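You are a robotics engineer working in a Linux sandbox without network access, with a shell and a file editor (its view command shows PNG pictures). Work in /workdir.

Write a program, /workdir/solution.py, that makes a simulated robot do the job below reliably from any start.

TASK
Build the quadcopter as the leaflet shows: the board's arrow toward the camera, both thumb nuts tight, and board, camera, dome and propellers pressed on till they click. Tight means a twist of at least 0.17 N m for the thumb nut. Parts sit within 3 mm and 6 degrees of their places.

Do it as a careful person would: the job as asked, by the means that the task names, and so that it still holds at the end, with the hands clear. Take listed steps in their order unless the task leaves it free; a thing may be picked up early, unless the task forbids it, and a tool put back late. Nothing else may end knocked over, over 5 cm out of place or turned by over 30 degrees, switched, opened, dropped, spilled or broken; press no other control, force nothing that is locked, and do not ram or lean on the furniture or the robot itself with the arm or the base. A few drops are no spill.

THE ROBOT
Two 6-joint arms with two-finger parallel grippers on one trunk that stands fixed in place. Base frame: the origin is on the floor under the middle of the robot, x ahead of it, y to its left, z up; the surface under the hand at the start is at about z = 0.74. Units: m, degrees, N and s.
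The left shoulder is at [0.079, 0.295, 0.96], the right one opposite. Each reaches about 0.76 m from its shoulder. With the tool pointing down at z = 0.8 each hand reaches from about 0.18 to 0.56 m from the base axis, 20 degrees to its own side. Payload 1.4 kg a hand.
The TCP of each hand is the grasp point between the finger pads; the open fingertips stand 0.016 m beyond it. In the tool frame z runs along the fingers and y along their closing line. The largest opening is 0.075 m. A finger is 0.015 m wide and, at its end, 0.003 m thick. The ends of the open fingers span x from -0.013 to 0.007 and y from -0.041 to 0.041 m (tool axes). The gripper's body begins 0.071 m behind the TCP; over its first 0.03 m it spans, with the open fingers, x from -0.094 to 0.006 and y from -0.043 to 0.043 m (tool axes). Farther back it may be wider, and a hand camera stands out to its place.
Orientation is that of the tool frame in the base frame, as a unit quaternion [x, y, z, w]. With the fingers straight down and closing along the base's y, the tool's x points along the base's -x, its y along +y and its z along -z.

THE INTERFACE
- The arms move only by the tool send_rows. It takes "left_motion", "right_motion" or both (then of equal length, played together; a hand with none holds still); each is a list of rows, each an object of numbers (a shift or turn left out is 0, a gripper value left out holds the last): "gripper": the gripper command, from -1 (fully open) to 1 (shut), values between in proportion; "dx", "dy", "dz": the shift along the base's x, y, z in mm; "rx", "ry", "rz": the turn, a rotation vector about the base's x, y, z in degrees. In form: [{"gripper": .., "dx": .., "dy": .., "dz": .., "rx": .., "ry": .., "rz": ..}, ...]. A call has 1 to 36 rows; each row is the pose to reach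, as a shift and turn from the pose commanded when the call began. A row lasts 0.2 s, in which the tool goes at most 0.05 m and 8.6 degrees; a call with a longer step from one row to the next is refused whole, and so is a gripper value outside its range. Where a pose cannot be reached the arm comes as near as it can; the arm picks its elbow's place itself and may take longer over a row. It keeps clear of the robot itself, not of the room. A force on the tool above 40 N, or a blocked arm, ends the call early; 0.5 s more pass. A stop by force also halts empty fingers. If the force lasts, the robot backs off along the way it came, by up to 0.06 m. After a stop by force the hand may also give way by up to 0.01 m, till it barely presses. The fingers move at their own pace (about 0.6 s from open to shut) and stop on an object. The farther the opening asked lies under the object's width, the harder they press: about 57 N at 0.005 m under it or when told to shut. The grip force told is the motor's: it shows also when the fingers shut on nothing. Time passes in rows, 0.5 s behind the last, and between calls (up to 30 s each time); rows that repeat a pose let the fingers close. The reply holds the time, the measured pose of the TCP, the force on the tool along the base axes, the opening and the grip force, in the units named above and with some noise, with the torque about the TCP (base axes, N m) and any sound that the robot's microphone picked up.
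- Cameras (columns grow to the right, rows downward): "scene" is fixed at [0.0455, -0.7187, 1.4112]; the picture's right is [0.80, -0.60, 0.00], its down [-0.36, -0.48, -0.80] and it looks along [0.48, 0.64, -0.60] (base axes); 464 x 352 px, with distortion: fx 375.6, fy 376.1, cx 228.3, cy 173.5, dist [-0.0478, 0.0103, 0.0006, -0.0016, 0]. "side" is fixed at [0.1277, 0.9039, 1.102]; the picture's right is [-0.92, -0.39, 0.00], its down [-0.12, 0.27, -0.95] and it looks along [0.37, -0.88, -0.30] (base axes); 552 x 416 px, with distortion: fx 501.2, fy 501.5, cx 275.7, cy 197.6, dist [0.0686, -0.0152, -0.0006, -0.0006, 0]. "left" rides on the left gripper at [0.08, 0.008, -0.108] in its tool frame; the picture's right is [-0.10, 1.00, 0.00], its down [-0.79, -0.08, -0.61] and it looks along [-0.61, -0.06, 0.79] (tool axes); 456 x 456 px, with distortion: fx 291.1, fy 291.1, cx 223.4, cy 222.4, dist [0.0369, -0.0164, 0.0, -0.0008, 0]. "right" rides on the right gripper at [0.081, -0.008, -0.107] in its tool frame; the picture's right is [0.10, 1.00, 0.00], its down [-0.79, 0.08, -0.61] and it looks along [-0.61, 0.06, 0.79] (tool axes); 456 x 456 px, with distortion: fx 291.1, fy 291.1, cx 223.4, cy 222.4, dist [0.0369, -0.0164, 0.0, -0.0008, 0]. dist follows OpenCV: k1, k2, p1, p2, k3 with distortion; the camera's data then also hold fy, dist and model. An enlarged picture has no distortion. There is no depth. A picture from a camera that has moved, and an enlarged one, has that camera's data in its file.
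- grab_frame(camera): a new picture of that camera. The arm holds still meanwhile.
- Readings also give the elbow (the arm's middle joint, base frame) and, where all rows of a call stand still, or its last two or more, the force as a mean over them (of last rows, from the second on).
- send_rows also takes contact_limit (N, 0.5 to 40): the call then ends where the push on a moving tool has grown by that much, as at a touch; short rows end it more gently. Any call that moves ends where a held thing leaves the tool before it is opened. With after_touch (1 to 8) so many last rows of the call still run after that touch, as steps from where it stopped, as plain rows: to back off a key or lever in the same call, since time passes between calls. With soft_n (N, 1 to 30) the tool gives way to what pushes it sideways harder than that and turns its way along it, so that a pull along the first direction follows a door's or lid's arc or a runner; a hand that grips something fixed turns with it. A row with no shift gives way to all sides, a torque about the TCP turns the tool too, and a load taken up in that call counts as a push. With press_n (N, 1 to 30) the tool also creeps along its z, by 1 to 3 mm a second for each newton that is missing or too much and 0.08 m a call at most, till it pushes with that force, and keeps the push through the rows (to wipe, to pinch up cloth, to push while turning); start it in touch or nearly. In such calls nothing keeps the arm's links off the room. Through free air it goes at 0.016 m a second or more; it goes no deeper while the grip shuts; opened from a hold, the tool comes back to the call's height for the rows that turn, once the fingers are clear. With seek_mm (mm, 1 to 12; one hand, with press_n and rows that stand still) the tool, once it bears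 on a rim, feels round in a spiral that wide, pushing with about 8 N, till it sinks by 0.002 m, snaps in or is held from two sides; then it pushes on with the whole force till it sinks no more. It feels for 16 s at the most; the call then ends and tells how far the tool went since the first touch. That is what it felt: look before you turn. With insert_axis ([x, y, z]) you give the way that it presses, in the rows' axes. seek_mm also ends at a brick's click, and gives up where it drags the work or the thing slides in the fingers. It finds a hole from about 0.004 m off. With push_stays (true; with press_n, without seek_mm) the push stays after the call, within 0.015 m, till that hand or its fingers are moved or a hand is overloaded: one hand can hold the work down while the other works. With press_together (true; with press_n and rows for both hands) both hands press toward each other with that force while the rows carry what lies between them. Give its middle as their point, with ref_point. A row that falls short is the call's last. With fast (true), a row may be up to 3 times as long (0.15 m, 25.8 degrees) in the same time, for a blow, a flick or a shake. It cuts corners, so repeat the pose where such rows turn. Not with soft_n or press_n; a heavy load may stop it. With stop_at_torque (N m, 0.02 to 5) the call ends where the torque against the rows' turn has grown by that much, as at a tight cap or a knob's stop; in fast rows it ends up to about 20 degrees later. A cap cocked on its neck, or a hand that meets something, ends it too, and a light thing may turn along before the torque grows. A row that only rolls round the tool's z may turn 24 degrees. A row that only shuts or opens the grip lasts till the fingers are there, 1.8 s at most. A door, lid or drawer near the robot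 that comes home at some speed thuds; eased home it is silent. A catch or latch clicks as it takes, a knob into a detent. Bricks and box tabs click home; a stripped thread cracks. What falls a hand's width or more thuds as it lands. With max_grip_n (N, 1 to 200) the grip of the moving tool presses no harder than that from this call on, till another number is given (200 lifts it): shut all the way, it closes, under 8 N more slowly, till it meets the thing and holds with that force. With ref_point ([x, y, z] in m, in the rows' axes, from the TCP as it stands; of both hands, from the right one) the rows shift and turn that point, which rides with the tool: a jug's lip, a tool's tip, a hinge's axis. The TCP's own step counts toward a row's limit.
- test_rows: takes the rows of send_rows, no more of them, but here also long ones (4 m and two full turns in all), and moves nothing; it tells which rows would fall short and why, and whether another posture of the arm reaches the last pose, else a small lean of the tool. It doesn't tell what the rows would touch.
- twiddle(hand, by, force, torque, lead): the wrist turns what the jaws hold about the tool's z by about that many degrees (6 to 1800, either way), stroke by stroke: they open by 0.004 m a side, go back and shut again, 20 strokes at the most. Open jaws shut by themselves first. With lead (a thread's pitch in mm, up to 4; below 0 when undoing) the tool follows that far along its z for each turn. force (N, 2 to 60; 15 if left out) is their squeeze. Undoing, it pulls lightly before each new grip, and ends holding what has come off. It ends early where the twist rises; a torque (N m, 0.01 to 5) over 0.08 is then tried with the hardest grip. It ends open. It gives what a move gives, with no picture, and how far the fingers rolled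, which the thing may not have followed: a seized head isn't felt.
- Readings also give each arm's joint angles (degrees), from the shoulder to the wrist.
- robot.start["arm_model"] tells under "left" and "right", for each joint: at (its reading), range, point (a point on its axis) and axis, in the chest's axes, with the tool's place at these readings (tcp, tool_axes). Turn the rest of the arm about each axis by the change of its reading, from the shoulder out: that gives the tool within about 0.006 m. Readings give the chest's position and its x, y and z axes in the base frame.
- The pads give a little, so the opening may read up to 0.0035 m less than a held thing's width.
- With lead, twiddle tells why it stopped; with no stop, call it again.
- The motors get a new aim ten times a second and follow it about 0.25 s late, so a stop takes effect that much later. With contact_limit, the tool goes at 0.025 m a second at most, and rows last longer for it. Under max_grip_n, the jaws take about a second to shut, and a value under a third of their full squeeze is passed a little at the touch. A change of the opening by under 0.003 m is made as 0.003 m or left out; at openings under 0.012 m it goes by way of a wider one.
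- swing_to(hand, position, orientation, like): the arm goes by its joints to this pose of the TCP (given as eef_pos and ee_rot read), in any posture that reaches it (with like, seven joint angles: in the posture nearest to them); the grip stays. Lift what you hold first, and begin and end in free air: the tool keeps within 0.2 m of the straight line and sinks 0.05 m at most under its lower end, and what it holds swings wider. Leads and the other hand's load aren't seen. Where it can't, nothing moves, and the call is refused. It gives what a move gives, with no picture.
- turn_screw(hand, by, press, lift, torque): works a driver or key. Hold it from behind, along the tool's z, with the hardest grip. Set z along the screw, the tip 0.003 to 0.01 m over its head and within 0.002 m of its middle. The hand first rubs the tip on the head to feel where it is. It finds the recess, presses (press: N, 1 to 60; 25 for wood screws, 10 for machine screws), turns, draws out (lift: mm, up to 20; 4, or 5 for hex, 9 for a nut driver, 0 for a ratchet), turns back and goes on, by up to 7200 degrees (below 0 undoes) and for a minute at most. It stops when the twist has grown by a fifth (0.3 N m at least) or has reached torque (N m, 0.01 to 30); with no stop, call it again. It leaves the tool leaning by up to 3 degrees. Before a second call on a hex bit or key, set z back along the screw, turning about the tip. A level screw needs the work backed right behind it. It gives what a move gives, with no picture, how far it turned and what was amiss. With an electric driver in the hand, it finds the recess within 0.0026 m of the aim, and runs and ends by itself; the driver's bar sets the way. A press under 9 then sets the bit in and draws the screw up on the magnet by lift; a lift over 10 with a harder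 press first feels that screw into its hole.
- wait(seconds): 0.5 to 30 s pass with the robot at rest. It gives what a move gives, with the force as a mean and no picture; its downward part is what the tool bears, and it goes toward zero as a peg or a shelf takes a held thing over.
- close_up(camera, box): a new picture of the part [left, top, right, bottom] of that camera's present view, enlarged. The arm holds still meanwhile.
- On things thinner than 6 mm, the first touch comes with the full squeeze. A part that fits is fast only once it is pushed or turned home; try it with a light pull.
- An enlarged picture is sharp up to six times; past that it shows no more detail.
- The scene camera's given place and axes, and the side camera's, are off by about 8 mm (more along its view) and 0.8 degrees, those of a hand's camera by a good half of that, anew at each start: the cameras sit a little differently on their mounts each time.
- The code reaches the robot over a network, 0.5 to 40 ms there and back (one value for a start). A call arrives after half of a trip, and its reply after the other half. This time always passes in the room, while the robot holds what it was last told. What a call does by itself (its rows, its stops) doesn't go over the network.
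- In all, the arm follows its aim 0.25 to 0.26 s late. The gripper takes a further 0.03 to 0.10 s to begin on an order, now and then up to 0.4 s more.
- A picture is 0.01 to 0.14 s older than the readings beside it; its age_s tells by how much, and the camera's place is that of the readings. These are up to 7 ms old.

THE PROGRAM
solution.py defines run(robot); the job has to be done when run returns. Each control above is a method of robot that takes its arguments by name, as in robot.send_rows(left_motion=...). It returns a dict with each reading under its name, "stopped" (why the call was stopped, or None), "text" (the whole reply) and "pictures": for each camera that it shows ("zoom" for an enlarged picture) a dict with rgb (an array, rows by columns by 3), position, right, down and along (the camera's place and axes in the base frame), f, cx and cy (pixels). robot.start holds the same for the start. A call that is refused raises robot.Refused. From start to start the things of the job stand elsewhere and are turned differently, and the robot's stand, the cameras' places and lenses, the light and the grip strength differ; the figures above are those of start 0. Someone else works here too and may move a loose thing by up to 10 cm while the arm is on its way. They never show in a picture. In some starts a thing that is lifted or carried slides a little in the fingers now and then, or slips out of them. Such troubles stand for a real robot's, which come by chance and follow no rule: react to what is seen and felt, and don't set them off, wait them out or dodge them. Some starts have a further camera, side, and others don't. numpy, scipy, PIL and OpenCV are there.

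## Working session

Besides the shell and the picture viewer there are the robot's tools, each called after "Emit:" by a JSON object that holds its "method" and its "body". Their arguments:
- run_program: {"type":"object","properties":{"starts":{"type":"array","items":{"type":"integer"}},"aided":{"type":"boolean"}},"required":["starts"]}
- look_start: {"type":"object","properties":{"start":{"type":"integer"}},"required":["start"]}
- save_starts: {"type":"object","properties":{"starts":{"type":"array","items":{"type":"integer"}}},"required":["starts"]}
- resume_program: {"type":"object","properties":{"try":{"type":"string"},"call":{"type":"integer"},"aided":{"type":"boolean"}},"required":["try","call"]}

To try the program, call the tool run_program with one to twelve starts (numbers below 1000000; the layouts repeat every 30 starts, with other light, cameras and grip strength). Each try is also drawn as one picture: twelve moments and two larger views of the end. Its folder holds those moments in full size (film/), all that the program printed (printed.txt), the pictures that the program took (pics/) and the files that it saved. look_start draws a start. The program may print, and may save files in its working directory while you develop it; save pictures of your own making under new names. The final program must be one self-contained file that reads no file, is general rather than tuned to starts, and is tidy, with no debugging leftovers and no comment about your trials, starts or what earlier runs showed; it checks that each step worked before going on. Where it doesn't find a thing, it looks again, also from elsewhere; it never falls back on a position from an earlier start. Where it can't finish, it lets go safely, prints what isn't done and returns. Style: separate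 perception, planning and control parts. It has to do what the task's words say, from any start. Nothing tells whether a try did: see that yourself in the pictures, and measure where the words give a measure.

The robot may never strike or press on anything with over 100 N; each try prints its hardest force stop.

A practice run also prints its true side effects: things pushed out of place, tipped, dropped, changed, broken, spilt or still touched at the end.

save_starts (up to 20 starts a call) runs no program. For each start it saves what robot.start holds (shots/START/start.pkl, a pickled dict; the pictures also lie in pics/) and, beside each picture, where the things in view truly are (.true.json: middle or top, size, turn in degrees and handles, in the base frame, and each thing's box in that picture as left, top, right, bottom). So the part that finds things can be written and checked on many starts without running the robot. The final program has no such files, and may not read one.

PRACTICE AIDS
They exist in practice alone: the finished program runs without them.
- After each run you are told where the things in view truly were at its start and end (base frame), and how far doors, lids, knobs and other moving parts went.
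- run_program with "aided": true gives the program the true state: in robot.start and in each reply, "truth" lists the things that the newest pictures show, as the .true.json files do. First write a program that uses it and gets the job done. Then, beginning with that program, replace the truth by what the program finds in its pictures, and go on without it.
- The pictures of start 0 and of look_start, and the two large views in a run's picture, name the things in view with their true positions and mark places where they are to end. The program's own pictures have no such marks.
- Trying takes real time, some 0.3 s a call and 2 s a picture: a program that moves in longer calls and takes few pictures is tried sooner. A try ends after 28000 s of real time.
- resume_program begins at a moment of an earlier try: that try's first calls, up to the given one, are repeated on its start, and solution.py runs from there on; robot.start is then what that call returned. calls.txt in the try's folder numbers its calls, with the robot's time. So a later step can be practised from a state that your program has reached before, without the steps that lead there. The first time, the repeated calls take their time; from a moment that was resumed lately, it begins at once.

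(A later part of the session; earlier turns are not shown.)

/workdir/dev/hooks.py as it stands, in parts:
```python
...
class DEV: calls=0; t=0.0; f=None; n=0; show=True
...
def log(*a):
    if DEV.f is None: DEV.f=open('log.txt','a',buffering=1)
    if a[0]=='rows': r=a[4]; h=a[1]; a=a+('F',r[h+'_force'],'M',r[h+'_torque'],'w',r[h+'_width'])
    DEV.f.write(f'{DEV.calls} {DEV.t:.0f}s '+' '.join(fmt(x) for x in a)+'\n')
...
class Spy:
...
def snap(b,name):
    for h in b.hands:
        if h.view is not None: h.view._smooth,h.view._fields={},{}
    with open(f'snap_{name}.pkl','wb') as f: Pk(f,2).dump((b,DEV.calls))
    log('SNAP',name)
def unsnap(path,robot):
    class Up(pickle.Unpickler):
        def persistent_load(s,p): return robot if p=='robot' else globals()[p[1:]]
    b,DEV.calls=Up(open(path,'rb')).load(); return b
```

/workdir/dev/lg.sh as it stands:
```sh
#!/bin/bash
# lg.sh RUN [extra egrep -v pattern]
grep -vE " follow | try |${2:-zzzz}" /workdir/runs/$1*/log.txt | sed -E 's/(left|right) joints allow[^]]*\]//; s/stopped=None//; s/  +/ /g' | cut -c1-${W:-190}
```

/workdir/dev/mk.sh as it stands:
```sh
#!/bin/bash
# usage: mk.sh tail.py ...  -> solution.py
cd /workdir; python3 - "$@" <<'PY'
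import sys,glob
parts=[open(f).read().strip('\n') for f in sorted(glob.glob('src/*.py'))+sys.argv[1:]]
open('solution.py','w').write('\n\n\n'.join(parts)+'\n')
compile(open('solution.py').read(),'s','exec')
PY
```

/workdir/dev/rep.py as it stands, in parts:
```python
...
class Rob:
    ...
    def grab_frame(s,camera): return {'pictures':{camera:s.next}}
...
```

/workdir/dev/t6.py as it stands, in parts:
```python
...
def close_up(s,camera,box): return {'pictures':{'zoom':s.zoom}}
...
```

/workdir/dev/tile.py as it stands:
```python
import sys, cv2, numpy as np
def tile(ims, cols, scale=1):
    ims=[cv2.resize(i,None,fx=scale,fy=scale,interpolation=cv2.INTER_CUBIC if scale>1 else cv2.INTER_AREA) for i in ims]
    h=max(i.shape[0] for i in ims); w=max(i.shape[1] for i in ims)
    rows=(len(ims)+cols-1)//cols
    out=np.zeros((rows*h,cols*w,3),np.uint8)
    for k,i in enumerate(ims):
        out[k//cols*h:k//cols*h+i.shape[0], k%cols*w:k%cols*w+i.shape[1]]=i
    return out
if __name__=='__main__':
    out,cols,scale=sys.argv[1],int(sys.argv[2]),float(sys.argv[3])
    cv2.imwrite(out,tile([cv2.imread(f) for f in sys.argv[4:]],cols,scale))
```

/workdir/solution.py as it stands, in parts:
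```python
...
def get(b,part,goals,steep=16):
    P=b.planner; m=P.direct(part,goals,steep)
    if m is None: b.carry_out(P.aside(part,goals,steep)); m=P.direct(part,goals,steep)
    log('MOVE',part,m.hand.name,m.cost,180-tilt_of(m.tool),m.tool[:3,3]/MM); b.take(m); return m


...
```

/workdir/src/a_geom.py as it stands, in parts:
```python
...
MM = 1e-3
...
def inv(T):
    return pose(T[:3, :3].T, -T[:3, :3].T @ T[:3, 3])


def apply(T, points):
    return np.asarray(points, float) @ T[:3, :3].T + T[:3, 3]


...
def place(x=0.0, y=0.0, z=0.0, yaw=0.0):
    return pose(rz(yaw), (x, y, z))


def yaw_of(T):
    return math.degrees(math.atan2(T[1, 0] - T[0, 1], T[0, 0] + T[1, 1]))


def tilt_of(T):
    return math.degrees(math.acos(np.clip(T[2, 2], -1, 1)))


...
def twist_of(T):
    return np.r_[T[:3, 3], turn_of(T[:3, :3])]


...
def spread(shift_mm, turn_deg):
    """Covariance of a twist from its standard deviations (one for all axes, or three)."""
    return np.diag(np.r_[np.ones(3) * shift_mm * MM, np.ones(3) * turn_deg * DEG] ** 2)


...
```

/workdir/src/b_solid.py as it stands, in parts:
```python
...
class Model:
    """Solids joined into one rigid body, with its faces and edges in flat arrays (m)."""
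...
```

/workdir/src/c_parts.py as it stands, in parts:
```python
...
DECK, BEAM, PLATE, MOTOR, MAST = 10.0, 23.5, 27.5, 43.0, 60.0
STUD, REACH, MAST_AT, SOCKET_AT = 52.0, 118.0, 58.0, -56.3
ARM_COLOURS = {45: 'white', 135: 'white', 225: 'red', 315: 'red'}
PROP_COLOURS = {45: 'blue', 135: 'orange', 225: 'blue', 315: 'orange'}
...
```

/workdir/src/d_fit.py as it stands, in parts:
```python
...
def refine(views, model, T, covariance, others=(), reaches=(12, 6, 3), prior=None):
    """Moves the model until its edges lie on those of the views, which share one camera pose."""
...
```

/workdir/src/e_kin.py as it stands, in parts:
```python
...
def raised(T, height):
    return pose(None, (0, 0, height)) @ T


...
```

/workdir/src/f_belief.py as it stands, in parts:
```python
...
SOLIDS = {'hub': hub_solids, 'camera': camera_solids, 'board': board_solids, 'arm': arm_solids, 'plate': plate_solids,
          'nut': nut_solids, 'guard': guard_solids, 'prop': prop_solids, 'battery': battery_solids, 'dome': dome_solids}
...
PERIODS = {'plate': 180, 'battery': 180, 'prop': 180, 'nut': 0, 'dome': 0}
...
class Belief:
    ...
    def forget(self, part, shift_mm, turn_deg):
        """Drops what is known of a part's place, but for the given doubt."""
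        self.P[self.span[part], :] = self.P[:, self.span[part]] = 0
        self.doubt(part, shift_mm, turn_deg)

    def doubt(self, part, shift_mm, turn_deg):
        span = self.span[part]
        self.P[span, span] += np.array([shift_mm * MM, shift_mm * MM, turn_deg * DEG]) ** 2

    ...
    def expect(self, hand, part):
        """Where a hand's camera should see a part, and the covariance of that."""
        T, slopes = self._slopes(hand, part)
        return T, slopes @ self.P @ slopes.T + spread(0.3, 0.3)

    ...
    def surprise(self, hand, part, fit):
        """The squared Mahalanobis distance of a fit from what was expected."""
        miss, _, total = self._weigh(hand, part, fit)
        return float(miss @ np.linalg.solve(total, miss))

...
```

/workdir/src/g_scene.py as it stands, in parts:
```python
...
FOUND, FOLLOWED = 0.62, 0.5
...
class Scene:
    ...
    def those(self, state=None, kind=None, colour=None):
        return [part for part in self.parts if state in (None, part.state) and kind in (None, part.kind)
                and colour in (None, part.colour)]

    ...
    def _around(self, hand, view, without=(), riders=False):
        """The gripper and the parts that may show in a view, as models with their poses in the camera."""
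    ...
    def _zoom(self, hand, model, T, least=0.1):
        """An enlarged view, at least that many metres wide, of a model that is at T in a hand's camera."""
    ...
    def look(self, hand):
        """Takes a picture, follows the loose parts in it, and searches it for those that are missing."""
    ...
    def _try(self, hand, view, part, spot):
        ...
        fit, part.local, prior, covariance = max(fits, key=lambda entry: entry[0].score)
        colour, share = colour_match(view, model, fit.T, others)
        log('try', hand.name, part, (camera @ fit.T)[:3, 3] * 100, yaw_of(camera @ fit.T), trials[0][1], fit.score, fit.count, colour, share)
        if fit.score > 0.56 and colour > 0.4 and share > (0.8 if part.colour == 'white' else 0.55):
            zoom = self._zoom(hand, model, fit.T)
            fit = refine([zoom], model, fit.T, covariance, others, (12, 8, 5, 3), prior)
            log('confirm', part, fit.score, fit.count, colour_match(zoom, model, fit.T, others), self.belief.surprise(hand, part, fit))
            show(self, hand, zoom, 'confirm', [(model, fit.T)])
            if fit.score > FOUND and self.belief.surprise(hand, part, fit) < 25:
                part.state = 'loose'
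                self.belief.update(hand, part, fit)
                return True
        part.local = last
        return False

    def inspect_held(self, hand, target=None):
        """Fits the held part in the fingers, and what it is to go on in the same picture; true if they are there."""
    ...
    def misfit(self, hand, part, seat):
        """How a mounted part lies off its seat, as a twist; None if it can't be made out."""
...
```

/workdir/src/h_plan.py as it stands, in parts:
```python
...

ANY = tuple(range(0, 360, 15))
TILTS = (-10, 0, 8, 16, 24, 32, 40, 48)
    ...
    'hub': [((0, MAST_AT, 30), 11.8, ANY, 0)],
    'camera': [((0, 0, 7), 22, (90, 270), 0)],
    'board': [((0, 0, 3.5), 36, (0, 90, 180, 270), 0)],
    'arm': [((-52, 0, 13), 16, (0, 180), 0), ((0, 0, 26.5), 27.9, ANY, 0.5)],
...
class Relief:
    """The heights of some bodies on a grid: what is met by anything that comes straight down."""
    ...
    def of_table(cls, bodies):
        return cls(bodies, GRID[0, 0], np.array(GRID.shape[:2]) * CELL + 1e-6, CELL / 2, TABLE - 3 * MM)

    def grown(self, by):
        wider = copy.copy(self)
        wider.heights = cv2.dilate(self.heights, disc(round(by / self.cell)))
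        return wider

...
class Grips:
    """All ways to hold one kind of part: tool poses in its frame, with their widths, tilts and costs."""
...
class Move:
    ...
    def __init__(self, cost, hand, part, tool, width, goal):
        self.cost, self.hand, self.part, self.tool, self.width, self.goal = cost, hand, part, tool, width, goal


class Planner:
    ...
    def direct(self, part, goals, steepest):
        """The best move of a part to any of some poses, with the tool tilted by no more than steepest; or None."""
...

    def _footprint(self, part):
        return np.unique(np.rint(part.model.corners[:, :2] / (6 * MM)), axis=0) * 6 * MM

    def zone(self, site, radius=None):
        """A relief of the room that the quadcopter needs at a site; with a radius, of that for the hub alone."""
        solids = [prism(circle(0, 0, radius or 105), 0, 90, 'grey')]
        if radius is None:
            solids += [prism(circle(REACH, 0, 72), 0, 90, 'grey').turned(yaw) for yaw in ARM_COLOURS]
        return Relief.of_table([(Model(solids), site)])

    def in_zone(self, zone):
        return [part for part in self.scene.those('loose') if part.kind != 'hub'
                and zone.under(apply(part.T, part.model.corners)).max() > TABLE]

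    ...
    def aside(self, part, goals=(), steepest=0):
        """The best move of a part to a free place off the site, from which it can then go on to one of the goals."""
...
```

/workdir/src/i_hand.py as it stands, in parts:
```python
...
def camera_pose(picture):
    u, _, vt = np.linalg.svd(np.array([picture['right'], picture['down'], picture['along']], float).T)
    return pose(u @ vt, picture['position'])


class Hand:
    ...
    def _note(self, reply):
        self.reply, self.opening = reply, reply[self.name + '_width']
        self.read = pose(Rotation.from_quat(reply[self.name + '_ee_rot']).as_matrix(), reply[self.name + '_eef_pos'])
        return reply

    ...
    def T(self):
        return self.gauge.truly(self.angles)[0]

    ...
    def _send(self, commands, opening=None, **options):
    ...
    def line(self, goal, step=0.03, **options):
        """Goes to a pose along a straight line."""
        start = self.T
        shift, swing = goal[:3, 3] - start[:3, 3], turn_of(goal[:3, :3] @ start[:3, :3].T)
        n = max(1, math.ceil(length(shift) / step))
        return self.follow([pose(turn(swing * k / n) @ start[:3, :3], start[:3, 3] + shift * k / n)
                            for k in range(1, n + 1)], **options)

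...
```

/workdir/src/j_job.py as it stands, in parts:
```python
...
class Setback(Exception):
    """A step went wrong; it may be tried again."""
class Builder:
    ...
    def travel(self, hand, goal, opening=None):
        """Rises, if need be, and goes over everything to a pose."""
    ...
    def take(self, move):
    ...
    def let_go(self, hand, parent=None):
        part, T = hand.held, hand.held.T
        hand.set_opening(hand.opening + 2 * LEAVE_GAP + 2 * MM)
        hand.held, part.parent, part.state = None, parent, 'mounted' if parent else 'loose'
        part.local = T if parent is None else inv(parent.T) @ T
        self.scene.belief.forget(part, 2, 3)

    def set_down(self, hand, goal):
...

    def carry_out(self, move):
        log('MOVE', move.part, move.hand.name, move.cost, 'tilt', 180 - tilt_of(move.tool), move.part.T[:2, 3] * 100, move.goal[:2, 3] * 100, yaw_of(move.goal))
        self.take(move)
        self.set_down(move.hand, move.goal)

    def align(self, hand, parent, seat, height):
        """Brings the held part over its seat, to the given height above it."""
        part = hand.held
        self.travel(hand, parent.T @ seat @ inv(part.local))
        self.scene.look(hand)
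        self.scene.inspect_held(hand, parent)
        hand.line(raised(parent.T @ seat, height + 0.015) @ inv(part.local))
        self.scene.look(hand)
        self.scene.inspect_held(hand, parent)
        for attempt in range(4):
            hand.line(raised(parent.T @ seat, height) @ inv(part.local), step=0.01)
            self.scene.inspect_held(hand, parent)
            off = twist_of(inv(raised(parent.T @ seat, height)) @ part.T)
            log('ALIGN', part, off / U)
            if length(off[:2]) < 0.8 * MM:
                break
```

```bash
cd /workdir; dev/lg.sh 017; python3 dev/tile.py v/a.png 2 1.2 $(ls runs/017_start0/o*.jpg | tail -4)
```

```text
104 102s rows left 1 {} F [1.1, 0.1, -0.6] M [-0.03, -0.02, 0.01] w 0.02
105 102s held red camera 0.77 134.40 [ 0.01 -0.88 0.01 -0.12 0.1 -0.06] free 0.77 [ 0. -0.94 0.11 -0.14 0.1 -0. ]
105 102s ALIGN [-0.2 0.74 8.09 -0.16 0.12 -0.25]
106 103s rows left 1 {} F [-2.7, 2.8, 0.8] M [-0.04, -0.08, 0.02] w 0.02
107 103s held red camera 0.77 138.40 [-0.03 -0.84 0.08 -0.01 0.18 0.17] free 0.77 [-0.05 -0.93 0.26 0.02 0.24 0.14]
107 103s ALIGN [-1.61 -0.69 6.28 -0.17 0.37 0.36]
108 104s rows left 1 {} F [-1.6, 2.7, 0.3] M [0.07, -0.06, 0.03] w 0.02
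109 104s held red camera 0.77 127.20 [ 0.01 -0.86 -0.04 -0.13 0.11 -0.07] free 0.76 [ 0. -0.88 -0.01 -0.16 0.13 -0.03]
109 104s ALIGN [ 1.05 1.92 8.53 -0.17 -0.3 -0.32]
110 105s rows left 1 {} F [-2.9, 1.6, -0.3] M [-0.02, 0.01, 0.05] w 0.02
111 105s held red camera 0.77 133.80 [-0. -0.87 -0. -0.13 0.15 -0.15] free 0.77 [ 0. -0.91 0.03 -0.17 0.14 -0.22]
111 105s ALIGN [-0.11 0.76 6.79 0.02 0.16 0.31]
112 108s rows left 10 {'press_n': 6, 'insert_axis': [0, 0, -1]} F [0.6, 0.0, 6.4] M [0.09, -0.03, -0.01] w 0.02
112 108s PRESS 6 [ 2.29 1.38 4.14 0.44 -0.42 0.19] [-0.13, 0.81, 5.62] None
113 108s held red camera 0.77 134.40 [ 0.03 -0.89 0.03 -0.14 0.04 -0.23] free 0.77 [-0.02 -0.93 0.12 -0.13 0.16 0.09]
113 108s SEEN [ 1.52 2.1 4.61 0.43 -0.44 0.15]
114 111s rows left 10 {'press_n': 14, 'insert_axis': [0, 0, -1]} F [-2.3, 2.3, 15.0] M [0.27, -0.15, 0.05] w 0.02
114 111s PRESS 14 [ 1.36 1.88 3.24 0.31 -0.54 0.04] [-1.28, 2.2, 13.47] None
115 111s held red camera 0.78 135.40 [ 0.01 -0.88 0.01 -0.13 0.09 -0.13] free 0.77 [-0.02 -0.94 0.13 -0.11 0.17 -0.01]
115 111s SEEN [ 1.52 2.24 4.29 0.36 -0.49 0.25]
116 114s rows left 10 {'press_n': 22, 'insert_axis': [0, 0, -1]} F [-2.6, 3.6, 21.6] M [0.46, -0.27, 0.03] w 0.02
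116 114s PRESS 22 [ 2.1 1.57 3. 0.11 -0.63 0.15] [-2.81, 4.21, 20.71] None
117 114s held red camera 0.78 136.80 [ 0.02 -0.86 -0.01 -0.11 0.08 -0.16] free 0.78 [ 0.01 -0.9 0.04 -0.17 0.08 -0.12]
117 114s SEEN [ 1.77 2.15 3.62 0.09 -0.56 0.12]
118 117s rows left 10 {'press_n': 30, 'insert_axis': [0, 0, -1]} F [-3.1, 5.5, 28.9] M [0.6, -0.4, 0.04] w 0.02
118 117s PRESS 30 [ 1.74 2.07 2.47 -0.56 -0.55 0.11] [-3.15, 5.56, 28.0] None
119 117s held red camera 0.77 135.60 [ 0. -0.86 0.01 -0.08 0.12 -0.19] free 0.77 [-0.03 -0.89 0.05 -0.09 0.2 -0.02]
119 117s moved? 0.78 [ 0.14 0.16 -2.67 0.26 0.14 -0.02]
119 117s SEEN [ 1.69 2.29 3.08 -0.48 -0.48 0.09]
120 120s rows left 12 {'press_n': 1, 'insert_axis': [0, 0, -1]} F [2.7, -1.9, 8.8] M [0.17, 0.0, -0.05] w 0.02
120 120s EASED [ 1.66 2.44 6.34 -0.17 -0.52 0.08] [2.7, -1.9, 8.8] None
121 120s held red camera 0.77 130.80 [-0.02 -0.86 -0. -0.1 0.19 -0.09] free 0.77 [-0.05 -0.91 0.08 -0.13 0.23 0.06]
121 120s SEEN [ 1.6 2. 5.59 -0.25 -0.39 0.25]
122 122s rows left 1 {} F [1.1, -0.2, 2.5] M [0.02, 0.06, -0.04] w 0.03
123 123s rows left 2 {} F [0.1, 0.2, -2.7] M [-0.06, -0.03, -0.03] w 0.03
125 123s misfit red camera 0.70 177.00 [ 1.48 1.77 4.6 14.35 -12.2 0.5 ]
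125 123s SNAP camera
```

View /workdir/v/a.png

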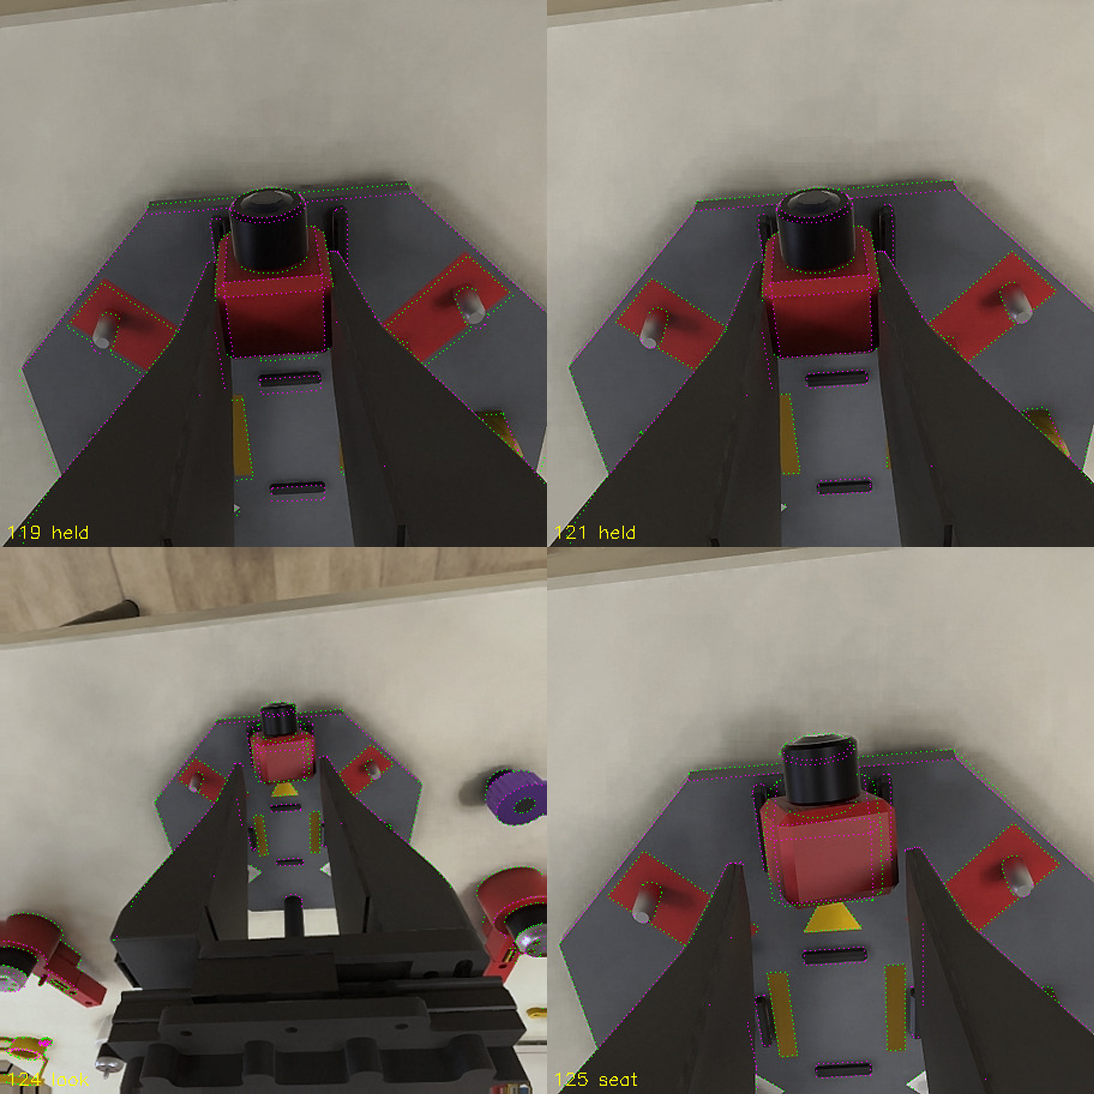

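```bash
cd /workdir; cat > dev/x2.py <<'EOF'
def run(robot):
    robot=Spy(robot); b=unsnap('/workdir/runs/014_start0/snap_camera_over.pkl',robot); sc=b.scene
    h=b.hands[0]; rec=[]
    def go(tag,rows,**o):
        p0=h.read[:3,3].copy()
        r=h._note(robot.send_rows(left_motion=rows,**o)); d=(h.read[:3,3]-p0)/MM
        rec.append((tag,rows,o,h.read.copy(),r['left_force'],r['t'])); log('D',tag,d,r['t'],r['stopped'] or '')
    go('up',[{'dz':40},{'dz':75}]); go('dn',[{'dz':-6}])
    for i in range(8): go('3mm',[{'dz':-3}])
    for i in range(8): go('.3mm',[{'dz':-.3}])
    for i in range(4): go('.02mm',[{'dz':-.02}])
    for i in range(6): go('3rep',[{'dz':-3}]*3)
    go('up',[{'dz':45}]); go('dn',[{'dz':-6}])
    for i in range(6): go('cl',[{'dz':-3}],contact_limit=10)
    for i in range(6):
        go('up',[{'dz':25}]); go('dn',[{'dz':-6}]); go('press',[{}],press_n=4,insert_axis=[0,0,-1]);  go('zero',[{}])
    for i in range(3):
        go('up',[{'dz':25}]); go('dn',[{'dz':-6}]); go('soft',[{'dz':-3}],soft_n=20); go('soft',[{'dz':-3}],soft_n=20)
    pickle.dump(rec,open('rec.pkl','wb'))
EOF
dev/mk.sh dev/hooks.py dev/xl.py dev/x2.py
```

```text
(no output)
```

Emit:
{"method": "resume_program", "body": {"try": "014_start0", "call": 103}}

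```text
start 0: the program ran to its end; ended at 157 s after 72 calls; force stops 0; side effects: qd camera is still touched; picture: runs/018_start0/film.png
truly, at the start (base frame, m): quadcopter hub middle [0.515, 0.034, 0.773], turned 179.0 degrees; motor arm middle [0.477, -0.193, 0.765], turned -165.0 degrees; rotor guard middle [0.454, -0.354, 0.754], turned 132.0 degrees; motor arm middle [0.459, 0.146, 0.765], turned -178.0 degrees; rotor guard middle [0.621, 0.267, 0.754], turned 89.0 degrees; motor arm middle [0.481, 0.264, 0.765], turned 92.0 degrees; rotor guard middle [0.596, 0.393, 0.754], turned -78.0 degrees; motor arm middle [0.634, -0.167, 0.765], turned -113.0 degrees; rotor guard middle [0.678, -0.345, 0.754], turned -71.0 degrees; top plate middle [0.49, -0.1, 0.748], turned 0.0 degrees; flight battery middle [0.295, 0.305, 0.755], turned 24.0 degrees; kit propeller middle [0.295, -0.302, 0.748], turned -96.0 degrees; kit propeller middle [0.364, 0.382, 0.748], turned 175.0 degrees; kit propeller middle [0.442, 0.426, 0.748], turned 1.0 degrees; kit propeller middle [0.374, 0.022, 0.748], turned 3.0 degrees; control board middle [0.372, 0.31, 0.745], turned 150.0 degrees
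truly, at the end (base frame, m): quadcopter hub middle [0.357, 0.002, 0.773], turned -91.0 degrees; motor arm middle [0.477, -0.193, 0.765], turned -165.0 degrees; rotor guard middle [0.454, -0.354, 0.754], turned 132.0 degrees; motor arm middle [0.459, 0.146, 0.765], turned -178.0 degrees; rotor guard middle [0.621, 0.267, 0.754], turned 89.0 degrees; motor arm middle [0.481, 0.264, 0.765], turned 92.0 degrees; rotor guard middle [0.596, 0.393, 0.754], turned -78.0 degrees; motor arm middle [0.634, -0.167, 0.765], turned -113.0 degrees; rotor guard middle [0.678, -0.345, 0.754], turned -71.0 degrees; top plate middle [0.49, -0.1, 0.748], turned 0.0 degrees; flight battery middle [0.295, 0.305, 0.755], turned 24.0 degrees; kit propeller middle [0.295, -0.302, 0.748], turned -96.0 degrees; kit propeller middle [0.364, 0.382, 0.748], turned 175.0 degrees; kit propeller middle [0.442, 0.426, 0.748], turned 1.0 degrees; kit propeller middle [0.367, -0.237, 0.748], turned -30.0 degrees; control board middle [0.372, 0.31, 0.745], turned 150.0 degrees
```

```bash
cd /workdir; dev/lg.sh 018 | cut -d' ' -f4- | paste - - - | cut -c1-170; W=330 dev/lg.sh 014 | tail -12
```

```text
up [-1.53 3.23 67.88] 102.10 	dn [ 1.1 -1.5 -1.8] 102.80 	3mm [ 0.6 -0.5 -1. ] 103.60 
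3mm [-0.6 -0.3 -3.1] 104.30 	3mm [ 0. 0.3 -3.3] 105.00 	3mm [-0.2 -0.3 -2.6] 105.80 
3mm [ 0.8 0.4 -2.7] 106.50 	3mm [-1.2 -0.3 -4.1] 107.20 	3mm [ 0.3 0.2 -3. ] 108.00 
3mm [-0.4 0.1 -2.5] 108.70 	.3mm [0.3 0.3 0.2] 109.40 	.3mm [ 0.3 0. -2.1] 110.20 
.3mm [-0.2 0. 0.2] 110.90 	.3mm [0. 0. 0.] 111.60 	.3mm [0. 0. 0.] 112.40 
.3mm [ 0.4 -0.2 -0.7] 113.10 	.3mm [-0.1 0. 0. ] 113.80 	.3mm [0. 0.1 0. ] 114.60 
.02mm [0. 0. 0.] 115.30 	.02mm [0. 0. 0.] 116.00 	.02mm [0. 0. 0.] 116.80 
.02mm [0. 0. 0.] 117.50 	3rep [-0.1 0.3 -3.4] 118.60 	3rep [ 0.5 -0.7 -2.6] 119.80 
3rep [ 0.3 0.5 -3.3] 120.90 	3rep [-0.5 -0.7 -2.4] 122.00 	3rep [ 0. 0.3 -3.5] 123.20 
3rep [ 0.1 0. -3.1] 124.30 	up [-2.6 2.2 39.4] 125.00 	dn [ 2.3 -1.3 -1.4] 125.80 
cl [-0.1 0. -2. ] 126.50 	cl [ 1.4 -0.3 -2.6] 127.20 	cl [-1.7 -0.5 -2.7] 128.00 
cl [ 0.4 -0.3 -2.9] 128.70 	cl [ 1.2 0.4 -2.7] 129.40 	cl [-1.4 -0.2 -3.5] 130.10 
up [-1.3 2.7 18.2] 130.90 	dn [ 2.3 -2.2 -1.3] 131.60 	press [ 0.5 -0.5 -0.3] 132.30 
zero [-0.2 0. 0. ] 133.10 	up [-2.2 2.4 18.6] 133.80 	dn [ 1.2 -2.3 -1.9] 134.50 
press [ 0.3 -0.3 -0.8] 135.30 	zero [0. 0. 0.] 136.00 	up [-1.6 1.1 20.1] 136.70 
dn [ 1.2 -0.7 -2.5] 137.50 	press [ 0. 0. -0.9] 138.20 	zero [0. 0. 0.1] 138.90 
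up [-0.8 1.4 19.9] 139.70 	dn [ 1.2 -1.3 -1.8] 140.40 	press [-0.1 0.2 -0.6] 141.10 
zero [-0.1 0. 0. ] 141.90 	up [-1.6 1.2 20.3] 142.60 	dn [ 1.9 -1. -2. ] 143.30 
press [-1.1 0.5 -2.5] 144.10 	zero [0. 0.1 0. ] 144.80 	up [ 0.2 0.8 22.3] 145.50 
dn [ 0.8 -1. -3. ] 146.30 	press [-0.2 -0.1 -1.4] 147.00 	zero [-0.1 0. -0.3] 147.70 
up [ 0. 1.3 21.2] 148.50 	dn [ 0.2 -1. -3.5] 149.20 	soft [-0.2 0.1 -3. ] 149.90 
soft [-0.3 0.2 -3.4] 150.70 	up [-0.4 -0.4 23.2] 151.40 	dn [ 0.6 0.2 -3.3] 152.10 
soft [-0.4 -0.4 -3.2] 152.90 	soft [-0.5 -0.1 -3.5] 153.60 	up [ 1.2 1.7 26.3] 154.30 
dn [-1.1 -1.6 -6.1] 155.10 	soft [ 0.5 0.5 -2.8] 155.80 	soft [ 0.1 -0.1 -3.2] 156.60 
103 101s held red camera 0.77 127.60 [-0.02 -0.88 0.01 -0.1 0.18 0.04] free 0.77 [-0.03 -0.9 -0.01 -0.15 0.2 -0.01]
103 101s ALIGN red camera [ 0.35 0.25 1.6 -0.05 0.16 0.19]
103 101s SNAP camera_over
104 119s rows left 5 {'insert_axis': [0, 0, -1], 'press_n': 25, 'seek_mm': 3} the left tool went since the first touch=[-0.0002, 0.0, 0.0001] F [-2.3, 2.2, 9.5] M [0.16, -0.09, 0.03] w 0.02
104 119s TEXT _width: 0.0209 | left_grasp_force: 57.4 | left_joint angles: [45.2, 41.4, 0.0, 96.0, 40.9, 85.7, 48.9] | left_elbow: [0.1972, 0.1618, 1.1578] | right_eef_pos: [0.2627, -0.4141, 0.969] | right_ee_rot: [0.11, 0.994, 0.005, 0.002] | right_force: [0.9, -1.3, 0.5] | right_mean force: [1.13, -0.37, 0.34] | right_torque: 
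104 119s AFTER PRESS [ 0.34 0.17 3.66 -0.16 -0.51 -0.14]
105 119s held red camera 0.78 134.20 [-0.01 -0.86 -0. -0.09 0.14 -0.12] free 0.77 [-0.03 -0.89 0.07 -0.09 0.21 0. ]
105 119s SEEN [ 0.74 -0.02 4.71 -0.18 -0.62 -0.38]
106 120s rows left 1 {} F [-3.5, 1.8, 4.7] M [0.13, -0.04, 0.03] w 0.03
107 121s rows left 2 {} F [4.9, -3.4, -2.3] M [-0.05, 0.07, 0.0] w 0.03
109 121s misfit red camera 0.75 168.60 [-0.4 -0.66 1.41 -0.25 0.01 -0.02]
109 121s SNAP camera
```

```bash
cd /workdir
python3 - <<'EOF'
import re
p='src/c_parts.py'; s=open(p).read()
s=s.replace("52.0, 118.0, 58.0, -56.3","52.0, 118.0, 58.0, -57.4"); open(p,'w').write(s)
p='src/h_plan.py'; s=open(p).read()
s=s.replace("'board': [((0, 0, 3.5), 36,","'board': [((0, 0, 6.2), 36,").replace("'camera': [((0, 0, 7), 22,","'camera': [((0, 0, 8), 22,")
s=s.replace('''ANY = tuple(range(0, 360, 15))''','''# How high over its seat a part first meets its fit (mm), and the parts that click.
ENTRIES = {'camera': 4.5, 'board': 4.5, 'arm': 11, 'plate': 18.3, 'nut': 14.3, 'guard': 19.5, 'prop': 8, 'battery': 12.3,
           'dome': 7}
CLICKING = ('camera', 'board', 'prop', 'dome')


class Seat:
    """A place that the leaflet shows for a part: a pose on the hub, or on the part in another seat."""

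    def __init__(self, base, kind, colour, x=0.0, y=0.0, z=0.0, yaw=0.0):
        self.base, self.kind, self.colour, self.part = base, kind, colour, None
        self.local, self.entry = place(yaw=yaw) @ place(x * MM, y * MM, z * MM), ENTRIES[kind] * MM

    def __str__(self):
        return f'{self.colour} {self.kind}'

    @property
    def parent(self):
        return self.base.part if isinstance(self.base, Seat) else self.base

    def poses(self):
        """The poses on the table's frame that fill this seat."""
        period = PERIODS.get(self.kind, 360) or 30
        return [self.parent.T @ self.local @ place(yaw=yaw) for yaw in range(0, 360, period)]


def leaflet(hub):
    """The seats, step by step. The hub's camera is toward its -y, and the board's arrow toward the board's -y."""
    arms = {yaw: Seat(hub, 'arm', colour, REACH, yaw=yaw) for yaw, colour in ARM_COLOURS.items()}
    return [[Seat(hub, 'camera', 'red', 0, SOCKET_AT, DECK)], [Seat(hub, 'board', 'green', 0, 0, DECK)],
            list(arms.values()),
            [Seat(hub, 'plate', 'black', 0, 0, BEAM)],
            [Seat(hub, 'nut', 'purple', side * STUD, 0, PLATE) for side in (-1, 1)],
            [Seat(arm, 'guard', 'yellow', 0, 0, BEAM) for arm in arms.values()],
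            [Seat(arm, 'prop', PROP_COLOURS[yaw], 0, 0, MOTOR) for yaw, arm in arms.items()],
            [Seat(hub, 'battery', 'teal', 0, 0, PLATE)], [Seat(hub, 'dome', 'white', 0, MAST_AT, MAST)]]


ANY = tuple(range(0, 360, 15))''')
s=s.replace('''        self.cost, self.hand, self.part, self.tool, self.width, self.goal = cost, hand, part, tool, width, goal
''','''        self.cost, self.hand, self.part, self.tool, self.width, self.goal = cost, hand, part, tool, width, goal
        self.seat = None
''')
s=s.replace('''    def _footprint(self, part):''','''    def blockers(self, part, goal):
        """The loose parts that lie where a part is to go."""
        return [other for other in self.in_zone(Relief.of_table([(part.model, goal)]).grown(6 * MM)) if other is not part]

    def next_move(self, seats):
        """The best move that fills one of the seats, or else one that prepares for it; None if there is neither."""
        pairs = [(seat, part) for seat in seats for part in self.scene.those('loose', seat.kind, seat.colour)]
        for steepest in (16, 24):
            moves = []
            for seat, part in pairs:
                move = None if self.blockers(part, seat.poses()[0]) else self.direct(part, seat.poses(), steepest)
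                if move:
                    move.seat = seat
                    moves.append(move)
            if moves:
                return min(moves, key=lambda m: m.cost)
            for part in self.in_zone(self.zone(self.site)) + [part for _, part in pairs]:
                goals = [T for seat, same in pairs if same is part for T in seat.poses()[:4]]
                move = self.aside(part, goals, steepest)
                if move:
                    return move
        return None

    def _footprint(self, part):''')
open(p,'w').write(s)
p='src/j_job.py'; s=open(p).read()
s=s[:s.index("    def carry_out")]+'''    def carry_out(self, move):
        log('MOVE', move.part, move.hand.name, move.cost, 'tilt', 180 - tilt_of(move.tool), move.part.T[:2, 3] * 100, move.goal[:2, 3] * 100, yaw_of(move.goal), 'seat' if move.seat else 'aside')
        self.take(move)
        if move.seat is None:
            self.set_down(move.hand, move.goal)
        else:
            self.mount(move.hand, move.seat, inv(move.seat.parent.T) @ move.goal)

    def mount(self, hand, seat, local):
        """Puts the held part into its seat, at the given pose on the seat's parent, and checks it there."""
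        part, parent = hand.held, seat.parent
        self.travel(hand, parent.T @ local @ inv(part.local))
        self.scene.look(hand)
        self.scene.inspect_held(hand, parent)
        self.lower(hand, parent, local, seat.entry + 0.02)
        self.scene.look(hand)
        self.scene.inspect_held(hand, parent)
        self.insert(hand, seat, local)
        if part.kind in CLICKING:
            self.click(hand, parent, local)
        if part.kind == 'nut':
            snap(self, 'nut_on')
            return
        self.let_go(hand, parent)
        part.local, seat.part = local, part
        self.scene.belief.forget(part, 0.7, 1.5)
        self.scene.belief.doubt(self.scene.hub, 1, 1)
        hand.line(raised(hand.T, 0.035), free=False)
        self.scene.look(hand)
        self.scene.misfit(hand, part, local)

    def lower(self, hand, parent, local, height, step=0.02, free=True):
        """Brings the held part to a height over its seat; gives the height that it reached."""
        hand.line(raised(parent.T @ local, height) @ inv(hand.held.local), step=step, free=free)
        return (inv(parent.T @ local) @ hand.held.T)[2, 3]

    def insert(self, hand, seat, local):
        """Lets the held part down into its fit with light touches, and tries anew whenever it meets a rim."""
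        part, parent = hand.held, seat.parent
        rest = {'nut': seat.entry - 3 * MM}.get(part.kind, 3 * MM if part.kind in CLICKING else 1.5 * MM)
        height = seat.entry
        for attempt in range(8):
            height = self.lower(hand, parent, local, height + 4 * MM, 0.01, attempt == 0)
            self.scene.inspect_held(hand, parent)
            log('HOVER', part, twist_of(inv(parent.T @ local) @ part.T) / U)
            while height > rest:
                aim = max(height - 10 * MM, -2 * MM)
                height = self.lower(hand, parent, local, aim, 0.004, False)
                log('TAP', aim / MM, twist_of(inv(parent.T @ local) @ part.T) / U)
                if height > aim + 3 * MM:
                    break
            self.scene.belief.doubt(self.scene.hub, 0.5, 0.5)
            self.scene.inspect_held(hand, parent)
            height = (inv(parent.T @ local) @ part.T)[2, 3]
            log('SEEN', part, twist_of(inv(parent.T @ local) @ part.T) / U)
            if height <= rest:
                return
            self.lower(hand, parent, local, height + 12 * MM, free=False)
        raise Setback(f'the {part} does not go in')

    def click(self, hand, parent, local):
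        heard = False
        for force in (8, 14, 22, 30):
            heard = hand.press(force)
            log('PRESS', force, heard, twist_of(inv(parent.T @ local) @ hand.held.T) / U)
            if heard:
                break
        hand.press(1)
        log('EASED', twist_of(inv(parent.T @ local) @ hand.held.T) / U)
        return heard
'''
open(p,'w').write(s)
p='src/i_hand.py'; s=open(p).read()
s+='''
    def press(self, force):
        """Pushes straight down with a force, which then stays; true if something clicked."""
        reply = self._send([self.command] * 12, press_n=force, insert_axis=[0, 0, -1])
        return 'click' in str(reply.get('heard'))
'''
open(p,'w').write(s)
p='src/g_scene.py'; s=open(p).read()
s=s.replace("if fit.score > FOUND and self.belief.surprise(hand, part, fit) < 25:\n                part.state","if fit.score > (0.55 if part.kind == 'dome' else FOUND) and self.belief.surprise(hand, part, fit) < 25:\n                part.state")
open(p,'w').write(s)
EOF
cat > dev/xl.py <<'EOF'
def fresh(b):
    b.planner.grips={p.kind:Grips(p) for p in {p.kind:p for p in b.scene.parts}.values()}
    for p in b.scene.parts: p.model=Model(SOLIDS[p.kind](p.colour))
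    if not hasattr(b,'steps'): b.steps=leaflet(b.scene.hub)
    return b
def go_on(b,until):
    P=b.planner
    for seats in b.steps:
        if seats[0].kind=='arm':
            for p in P.in_zone(P.zone(P.site)):
                if p.kind!='arm': b.carry_out(P.aside(p))
        while any(s.part is None for s in seats):
            m=P.next_move([s for s in seats if s.part is None]); b.carry_out(m)
            if m.seat and m.seat.kind=='nut' and m.seat.part is None: return
            if m.seat: snap(b,m.seat.kind+str(sum(s.part is not None for s in seats)))
        if seats[0].kind==until: return
EOF
cat > dev/x2.py <<'EOF'
def run(robot):
    robot=Spy(robot); b=fresh(unsnap('/workdir/runs/014_start0/snap_hub.pkl',robot))
    go_on(b,'nut')
EOF
dev/mk.sh dev/hooks.py dev/xl.py dev/x2.py
```

```text
(no output)
```

Emit:
{"method": "resume_program", "body": {"try": "014_start0", "call": 85}}

```text
start 0: the program ran to its end; ended at 374 s after 273 calls; force stops 0; side effects: qd nut1 is still touched; picture: runs/019_start0/film.png
truly, at the start (base frame, m): quadcopter hub middle [0.515, 0.034, 0.773], turned 179.0 degrees; motor arm middle [0.477, -0.193, 0.765], turned -165.0 degrees; rotor guard middle [0.454, -0.354, 0.754], turned 132.0 degrees; motor arm middle [0.459, 0.146, 0.765], turned -178.0 degrees; rotor guard middle [0.621, 0.267, 0.754], turned 89.0 degrees; motor arm middle [0.481, 0.264, 0.765], turned 92.0 degrees; rotor guard middle [0.596, 0.393, 0.754], turned -78.0 degrees; motor arm middle [0.634, -0.167, 0.765], turned -113.0 degrees; rotor guard middle [0.678, -0.345, 0.754], turned -71.0 degrees; top plate middle [0.49, -0.1, 0.748], turned 0.0 degrees; flight battery middle [0.295, 0.305, 0.755], turned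 24.0 degrees; kit propeller middle [0.295, -0.302, 0.748], turned -96.0 degrees; kit propeller middle [0.364, 0.382, 0.748], turned 175.0 degrees; kit propeller middle [0.442, 0.426, 0.748], turned 1.0 degrees; kit propeller middle [0.374, 0.022, 0.748], turned 3.0 degrees; control board middle [0.372, 0.31, 0.745], turned 150.0 degrees
truly, at the end (base frame, m): quadcopter hub middle [0.356, 0.002, 0.773], turned -91.0 degrees; motor arm middle [0.295, -0.057, 0.766], turned -136.0 degrees; rotor guard middle [0.454, -0.354, 0.754], turned 132.0 degrees; motor arm middle [0.297, 0.062, 0.766], turned 134.0 degrees; rotor guard middle [0.621, 0.267, 0.754], turned 89.0 degrees; motor arm middle [0.417, 0.062, 0.766], turned 44.0 degrees; rotor guard middle [0.596, 0.393, 0.754], turned -78.0 degrees; motor arm middle [0.416, -0.059, 0.766], turned -45.0 degrees; rotor guard middle [0.678, -0.345, 0.754], turned -71.0 degrees; top plate middle [0.357, 0.002, 0.773], turned -91.0 degrees; flight battery middle [0.315, 0.251, 0.755], turned 24.0 degrees; kit propeller middle [0.295, -0.302, 0.748], turned -96.0 degrees; kit propeller middle [0.364, 0.382, 0.748], turned 175.0 degrees; kit propeller middle [0.442, 0.426, 0.748], turned 1.0 degrees; kit propeller middle [0.367, -0.237, 0.748], turned -30.0 degrees; control board middle [0.356, 0.002, 0.756], turned -91.0 degrees
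```

```bash
cd /workdir; dev/lg.sh 019 " rows | held |gripped|take error" | cut -c1-140 | head -120; grep -h heard runs/019*/log.txt | cut -c1-200
```

```text
85 0s MOVE red camera left 0.83 tilt 0.00 [36.44 18.84] [29.7 -0.18] -89.74 seat
103 104s HOVER red camera [-0. 0.47 8.95 -0.18 -0.05 0.03]
104 105s TAP -1.29 [ 0.9 -0.8 1.08 -0.06 0.11 -0.08]
105 105s SEEN red camera [ 0.33 0.23 1.45 -0.1 0.12 0.34]
106 108s PRESS 8 False [ 0.53 0.33 -0.11 -0.14 -0.07 0.3 ]
107 111s PRESS 14 False [ 0.98 -1.69 -2.49 -0.82 0.01 0.17]
108 114s PRESS 22 False [ 1.19 -1.65 -3.58 -1.29 -0. 0.17]
109 117s PRESS 30 False [ 1.42 -2.66 -5.01 -2.21 -0.25 0.06]
110 120s EASED [ 1.46 -1.04 -0.49 -1.51 -0.46 0.31]
114 122s misfit red camera 0.78 188.60 [ 0.06 0.38 1.47 -0.27 -0.03 1.02]
114 122s SNAP camera1
114 122s MOVE green board left 2.47 tilt 0.00 [36.3 30.72] [35.43 -0.15] -89.47 seat
133 142s HOVER green board [-0.23 -1.24 6.63 -0.25 0.19 -0.04]
134 144s TAP -2.00 [-0.02 0.14 1.1 0.11 -0.01 0.09]
135 144s SEEN green board [-0.16 0.33 1.13 0.12 -0.05 -0.05]
136 147s PRESS 8 False [ 0.58 0.59 -0.57 0.09 -0.32 0.02]
137 150s PRESS 14 False [ 1.02 0.15 -1.64 -0.25 -0.67 -0.21]
138 153s PRESS 22 False [ 1.42 -0.92 -3.76 -0.94 -0.68 -0.33]
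139 156s PRESS 30 False [ 1.89 -1.21 -5.45 -1.63 -0.59 -0.23]
140 159s EASED [ 1.09 -0.5 -1.38 -1.06 -0.8 -0.33]
144 161s misfit green board 0.88 155.60 [-0.04 0.15 0.03 -0.03 0.51 -0.06]
144 161s SNAP board1
144 161s MOVE black plate right 2.14 tilt 0.00 [ 48.97 -10.11] [ 53. -26.] -30.00 aside
164 185s MOVE purple nut left 0.18 tilt 0.00 [33.4 11.15] [35. 18.] 0.00 aside
182 205s MOVE white arm left 0.51 tilt 0.00 [47.19 29.69] [43.65 8.32] 45.63 seat
199 220s HOVER white arm [-1.19 -0.67 14.37 0.02 0.02 -0.04]
200 222s TAP 4.28 [ 0.77 0.35 4.45 -0.13 -0.08 -0.05]
201 222s TAP -2.00 [ 0.05 0.35 -0.23 0.08 0.01 -0.16]
202 222s SEEN white arm [-0.5 0.29 0.11 0.08 -0.02 -0.05]
206 225s misfit white arm 0.85 518.40 [-0.36 0.12 -0.17 -0.05 0.16 -0.11]
206 225s SNAP arm1
206 225s MOVE red arm right 0.52 tilt 0.00 [ 44.71 -20.37] [27.15 -8.53] -134.30 seat
219 240s moved? 0.42 [-3.18 -8.81 -0.12 0. -0.03 -0.03]
225 246s moved? 0.53 [ 1.11 0.05 0.45 0.06 -0.29 -1.04]
225 246s HOVER red arm [-0.17 -0.56 14.13 -0.06 -0.16 0.21]
226 248s TAP 3.98 [-0.06 0.74 3.48 0. -0.2 -0.08]
227 248s TAP -2.00 [ 0.44 -0.7 0.88 0.01 -0.2 -0.08]
228 248s SEEN red arm [ 0.18 -0.68 0.71 -0.11 -0.1 0.04]
232 251s misfit red arm 0.86 552.60 [-0.03 0.05 0.38 0.03 0.23 0.19]
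232 251s SNAP arm2
232 251s MOVE red arm left 0.63 tilt 0.00 [42.1 14.34] [26.98 8.22] 135.43 seat
251 271s moved? 0.62 [-0.09 -0.89 0.61 -0.38 -0.06 0.13]
251 271s HOVER red arm [-0.88 -0.24 14.93 -0.15 0.01 0.11]
252 273s TAP 4.80 [ 0.32 -1.35 4.48 -0.15 -0. 0.04]
253 274s TAP -2.00 [-0.02 0.13 -0.22 -0.21 0.1 -0.2 ]
254 274s moved? 0.56 [-0.24 -0.04 0.34 0.44 0.22 0.15]
254 274s SEEN red arm [-0.54 0.62 0.02 -0.12 0.17 -0.04]
258 277s misfit red arm 0.89 554.00 [-0.18 0.06 0.25 -0. 0.22 -0.21]
258 277s SNAP arm3
258 277s MOVE white arm right 4.31 tilt 24.00 [ 62.34 -19.52] [ 55. -16.] -120.00 aside
277 299s MOVE white arm right 1.57 tilt 0.00 [ 54.89 -16.04] [43.88 -8.35] -44.19 seat
294 315s HOVER white arm [ 0.54 0.03 13.87 0.09 0.05 0.03]
295 317s TAP 4.40 [-0.38 0.05 3.43 0.16 0.06 0. ]
296 318s TAP -2.00 [-0.29 -0.41 0.23 -0.07 0.16 0.01]
297 318s SEEN white arm [ 0.3 -0.46 0.17 -0.07 0.04 -0.03]
301 320s misfit white arm 0.83 545.00 [ 0.12 0.03 0.6 -0.1 -0.38 -0.03]
301 320s SNAP arm4
301 320s MOVE black plate right 0.35 tilt 0.00 [ 53.03 -26.09] [35.38 -0.16] -89.31 seat
319 338s HOVER black plate [ 0.97 0.61 20.87 -0.06 -0.04 -0.1 ]
320 340s TAP 11.58 [-1.14 -0.29 15.72 0.24 0.23 -0.04]
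321 340s SEEN black plate [-0.37 0.87 15.61 0.27 0.2 -0. ]
324 342s HOVER black plate [-1.38 1.81 21.85 0.37 0.46 -0. ]
325 344s TAP 11.86 [ 0.79 -1. 10.88 0.13 0.01 -0.12]
326 345s TAP 0.88 [ 0.12 0.92 1.79 0.12 0.12 -0.23]
327 345s TAP -2.00 [-0.76 0.36 0.88 0.23 0.13 -0. ]
328 345s SEEN black plate [-0.61 0.6 0.77 0.09 0.16 0. ]
332 348s moved? 0.60 [-0.73 0.07 0.42 0.36 -0.29 0.01]
332 348s misfit black plate 0.77 388.80 [-0.61 0.45 1.35 -0.13 -0.25 -0.18]
332 348s SNAP plate1
332 348s MOVE purple nut left 0.03 tilt 0.00 [34.98 17.88] [35.29 5.1 ] -29.24 seat
351 368s HOVER purple nut [-0.17 -0.87 18.7 0.17 -0.14 0.44]
352 370s TAP 8.87 [ 0.05 0.25 12.27 0.15 -0.05 0.18]
353 370s SEEN purple nut [-0.18 -0.68 12.78 0.07 -0.03 0.12]
356 372s HOVER purple nut [ 0.76 -0.9 18.13 0.13 -0.09 0.16]
357 374s TAP 7.66 [-0.4 2.03 8.17 -0.02 0.32 -0.14]
358 374s SEEN purple nut [-0.29 -0.16 8.71 0.08 0.15 -0.85]
358 374s SNAP nut_on
138 153s rows left 12 {'press_n': 22, 'insert_axis': [0, 0, -1]} stopped=None  left joints allow a turn about the tool's z of=[170.0, -70.0] heard=snap F [-4.4, 3.5, 20.5] M [0.36, -0.32, 0.04] w 0.03
```

```bash
cd /workdir; sed -i "s/return 'click' in str(reply.get('heard'))/return any(sound in str(reply.get('heard')) for sound in ('snap', 'click'))/" src/i_hand.py
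cat > dev/x2.py <<'EOF'
def side(robot,p,w=.16,cam='side'):
    pic=robot.start['pictures'].get(cam) or robot.grab_frame(camera=cam)['pictures'][cam]
    q=apply(inv(camera_pose(pic)),p); u=q[:2]/q[2]*pic['f']+(pic['cx'],pic['cy']); r=w/2*pic['f']/q[2]
    z=robot.close_up(camera=cam,box=[int(u[0]-r),int(u[1]-r*.7),int(u[0]+r),int(u[1]+r*.7)])['pictures']['zoom']
    cv2.imwrite(f's{DEV.calls:04d}.jpg',z['rgb'][:,:,::-1])
def click(self,hand,parent,local):
    snap(self,'in'); sc=self.scene
    for force in (8,14,22,30):
        heard=hand.press(force); log('PRESS',force,heard,twist_of(inv(parent.T@local)@hand.held.T)/U)
        side(self.robot,parent.T[:3,3]+(0,0,.02),.2)
        v=sc._zoom(hand,hand.held.model,inv(hand.mount)@hand.held.local,.12)
        f1=refine([v],hand.held.model,inv(hand.mount)@hand.held.local,spread(4,6),sc._around(hand,v,[hand.held]),(16,12,8,5,3))
        T=sc.belief.expect(hand,parent)[0]
        f2=refine([v],parent.model,T,spread(4,6),sc._around(hand,v,[parent]),(16,12,8,5,3))
        log('  in hand',f1.score,twist_of(inv(hand.held.local)@hand.mount@f1.T)/U,'hub',f2.score,twist_of(inv(T)@f2.T)/U,'rel',twist_of(inv(f2.T@local)@f1.T)/U)
        if heard: break
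    hand.press(1)
Builder.click=click
def run(robot):
    robot=Spy(robot); b=fresh(unsnap('/workdir/runs/014_start0/snap_hub.pkl',robot))
    go_on(b,'board')
EOF
dev/mk.sh dev/hooks.py dev/xl.py dev/x2.py
```

```text
(no output)
```

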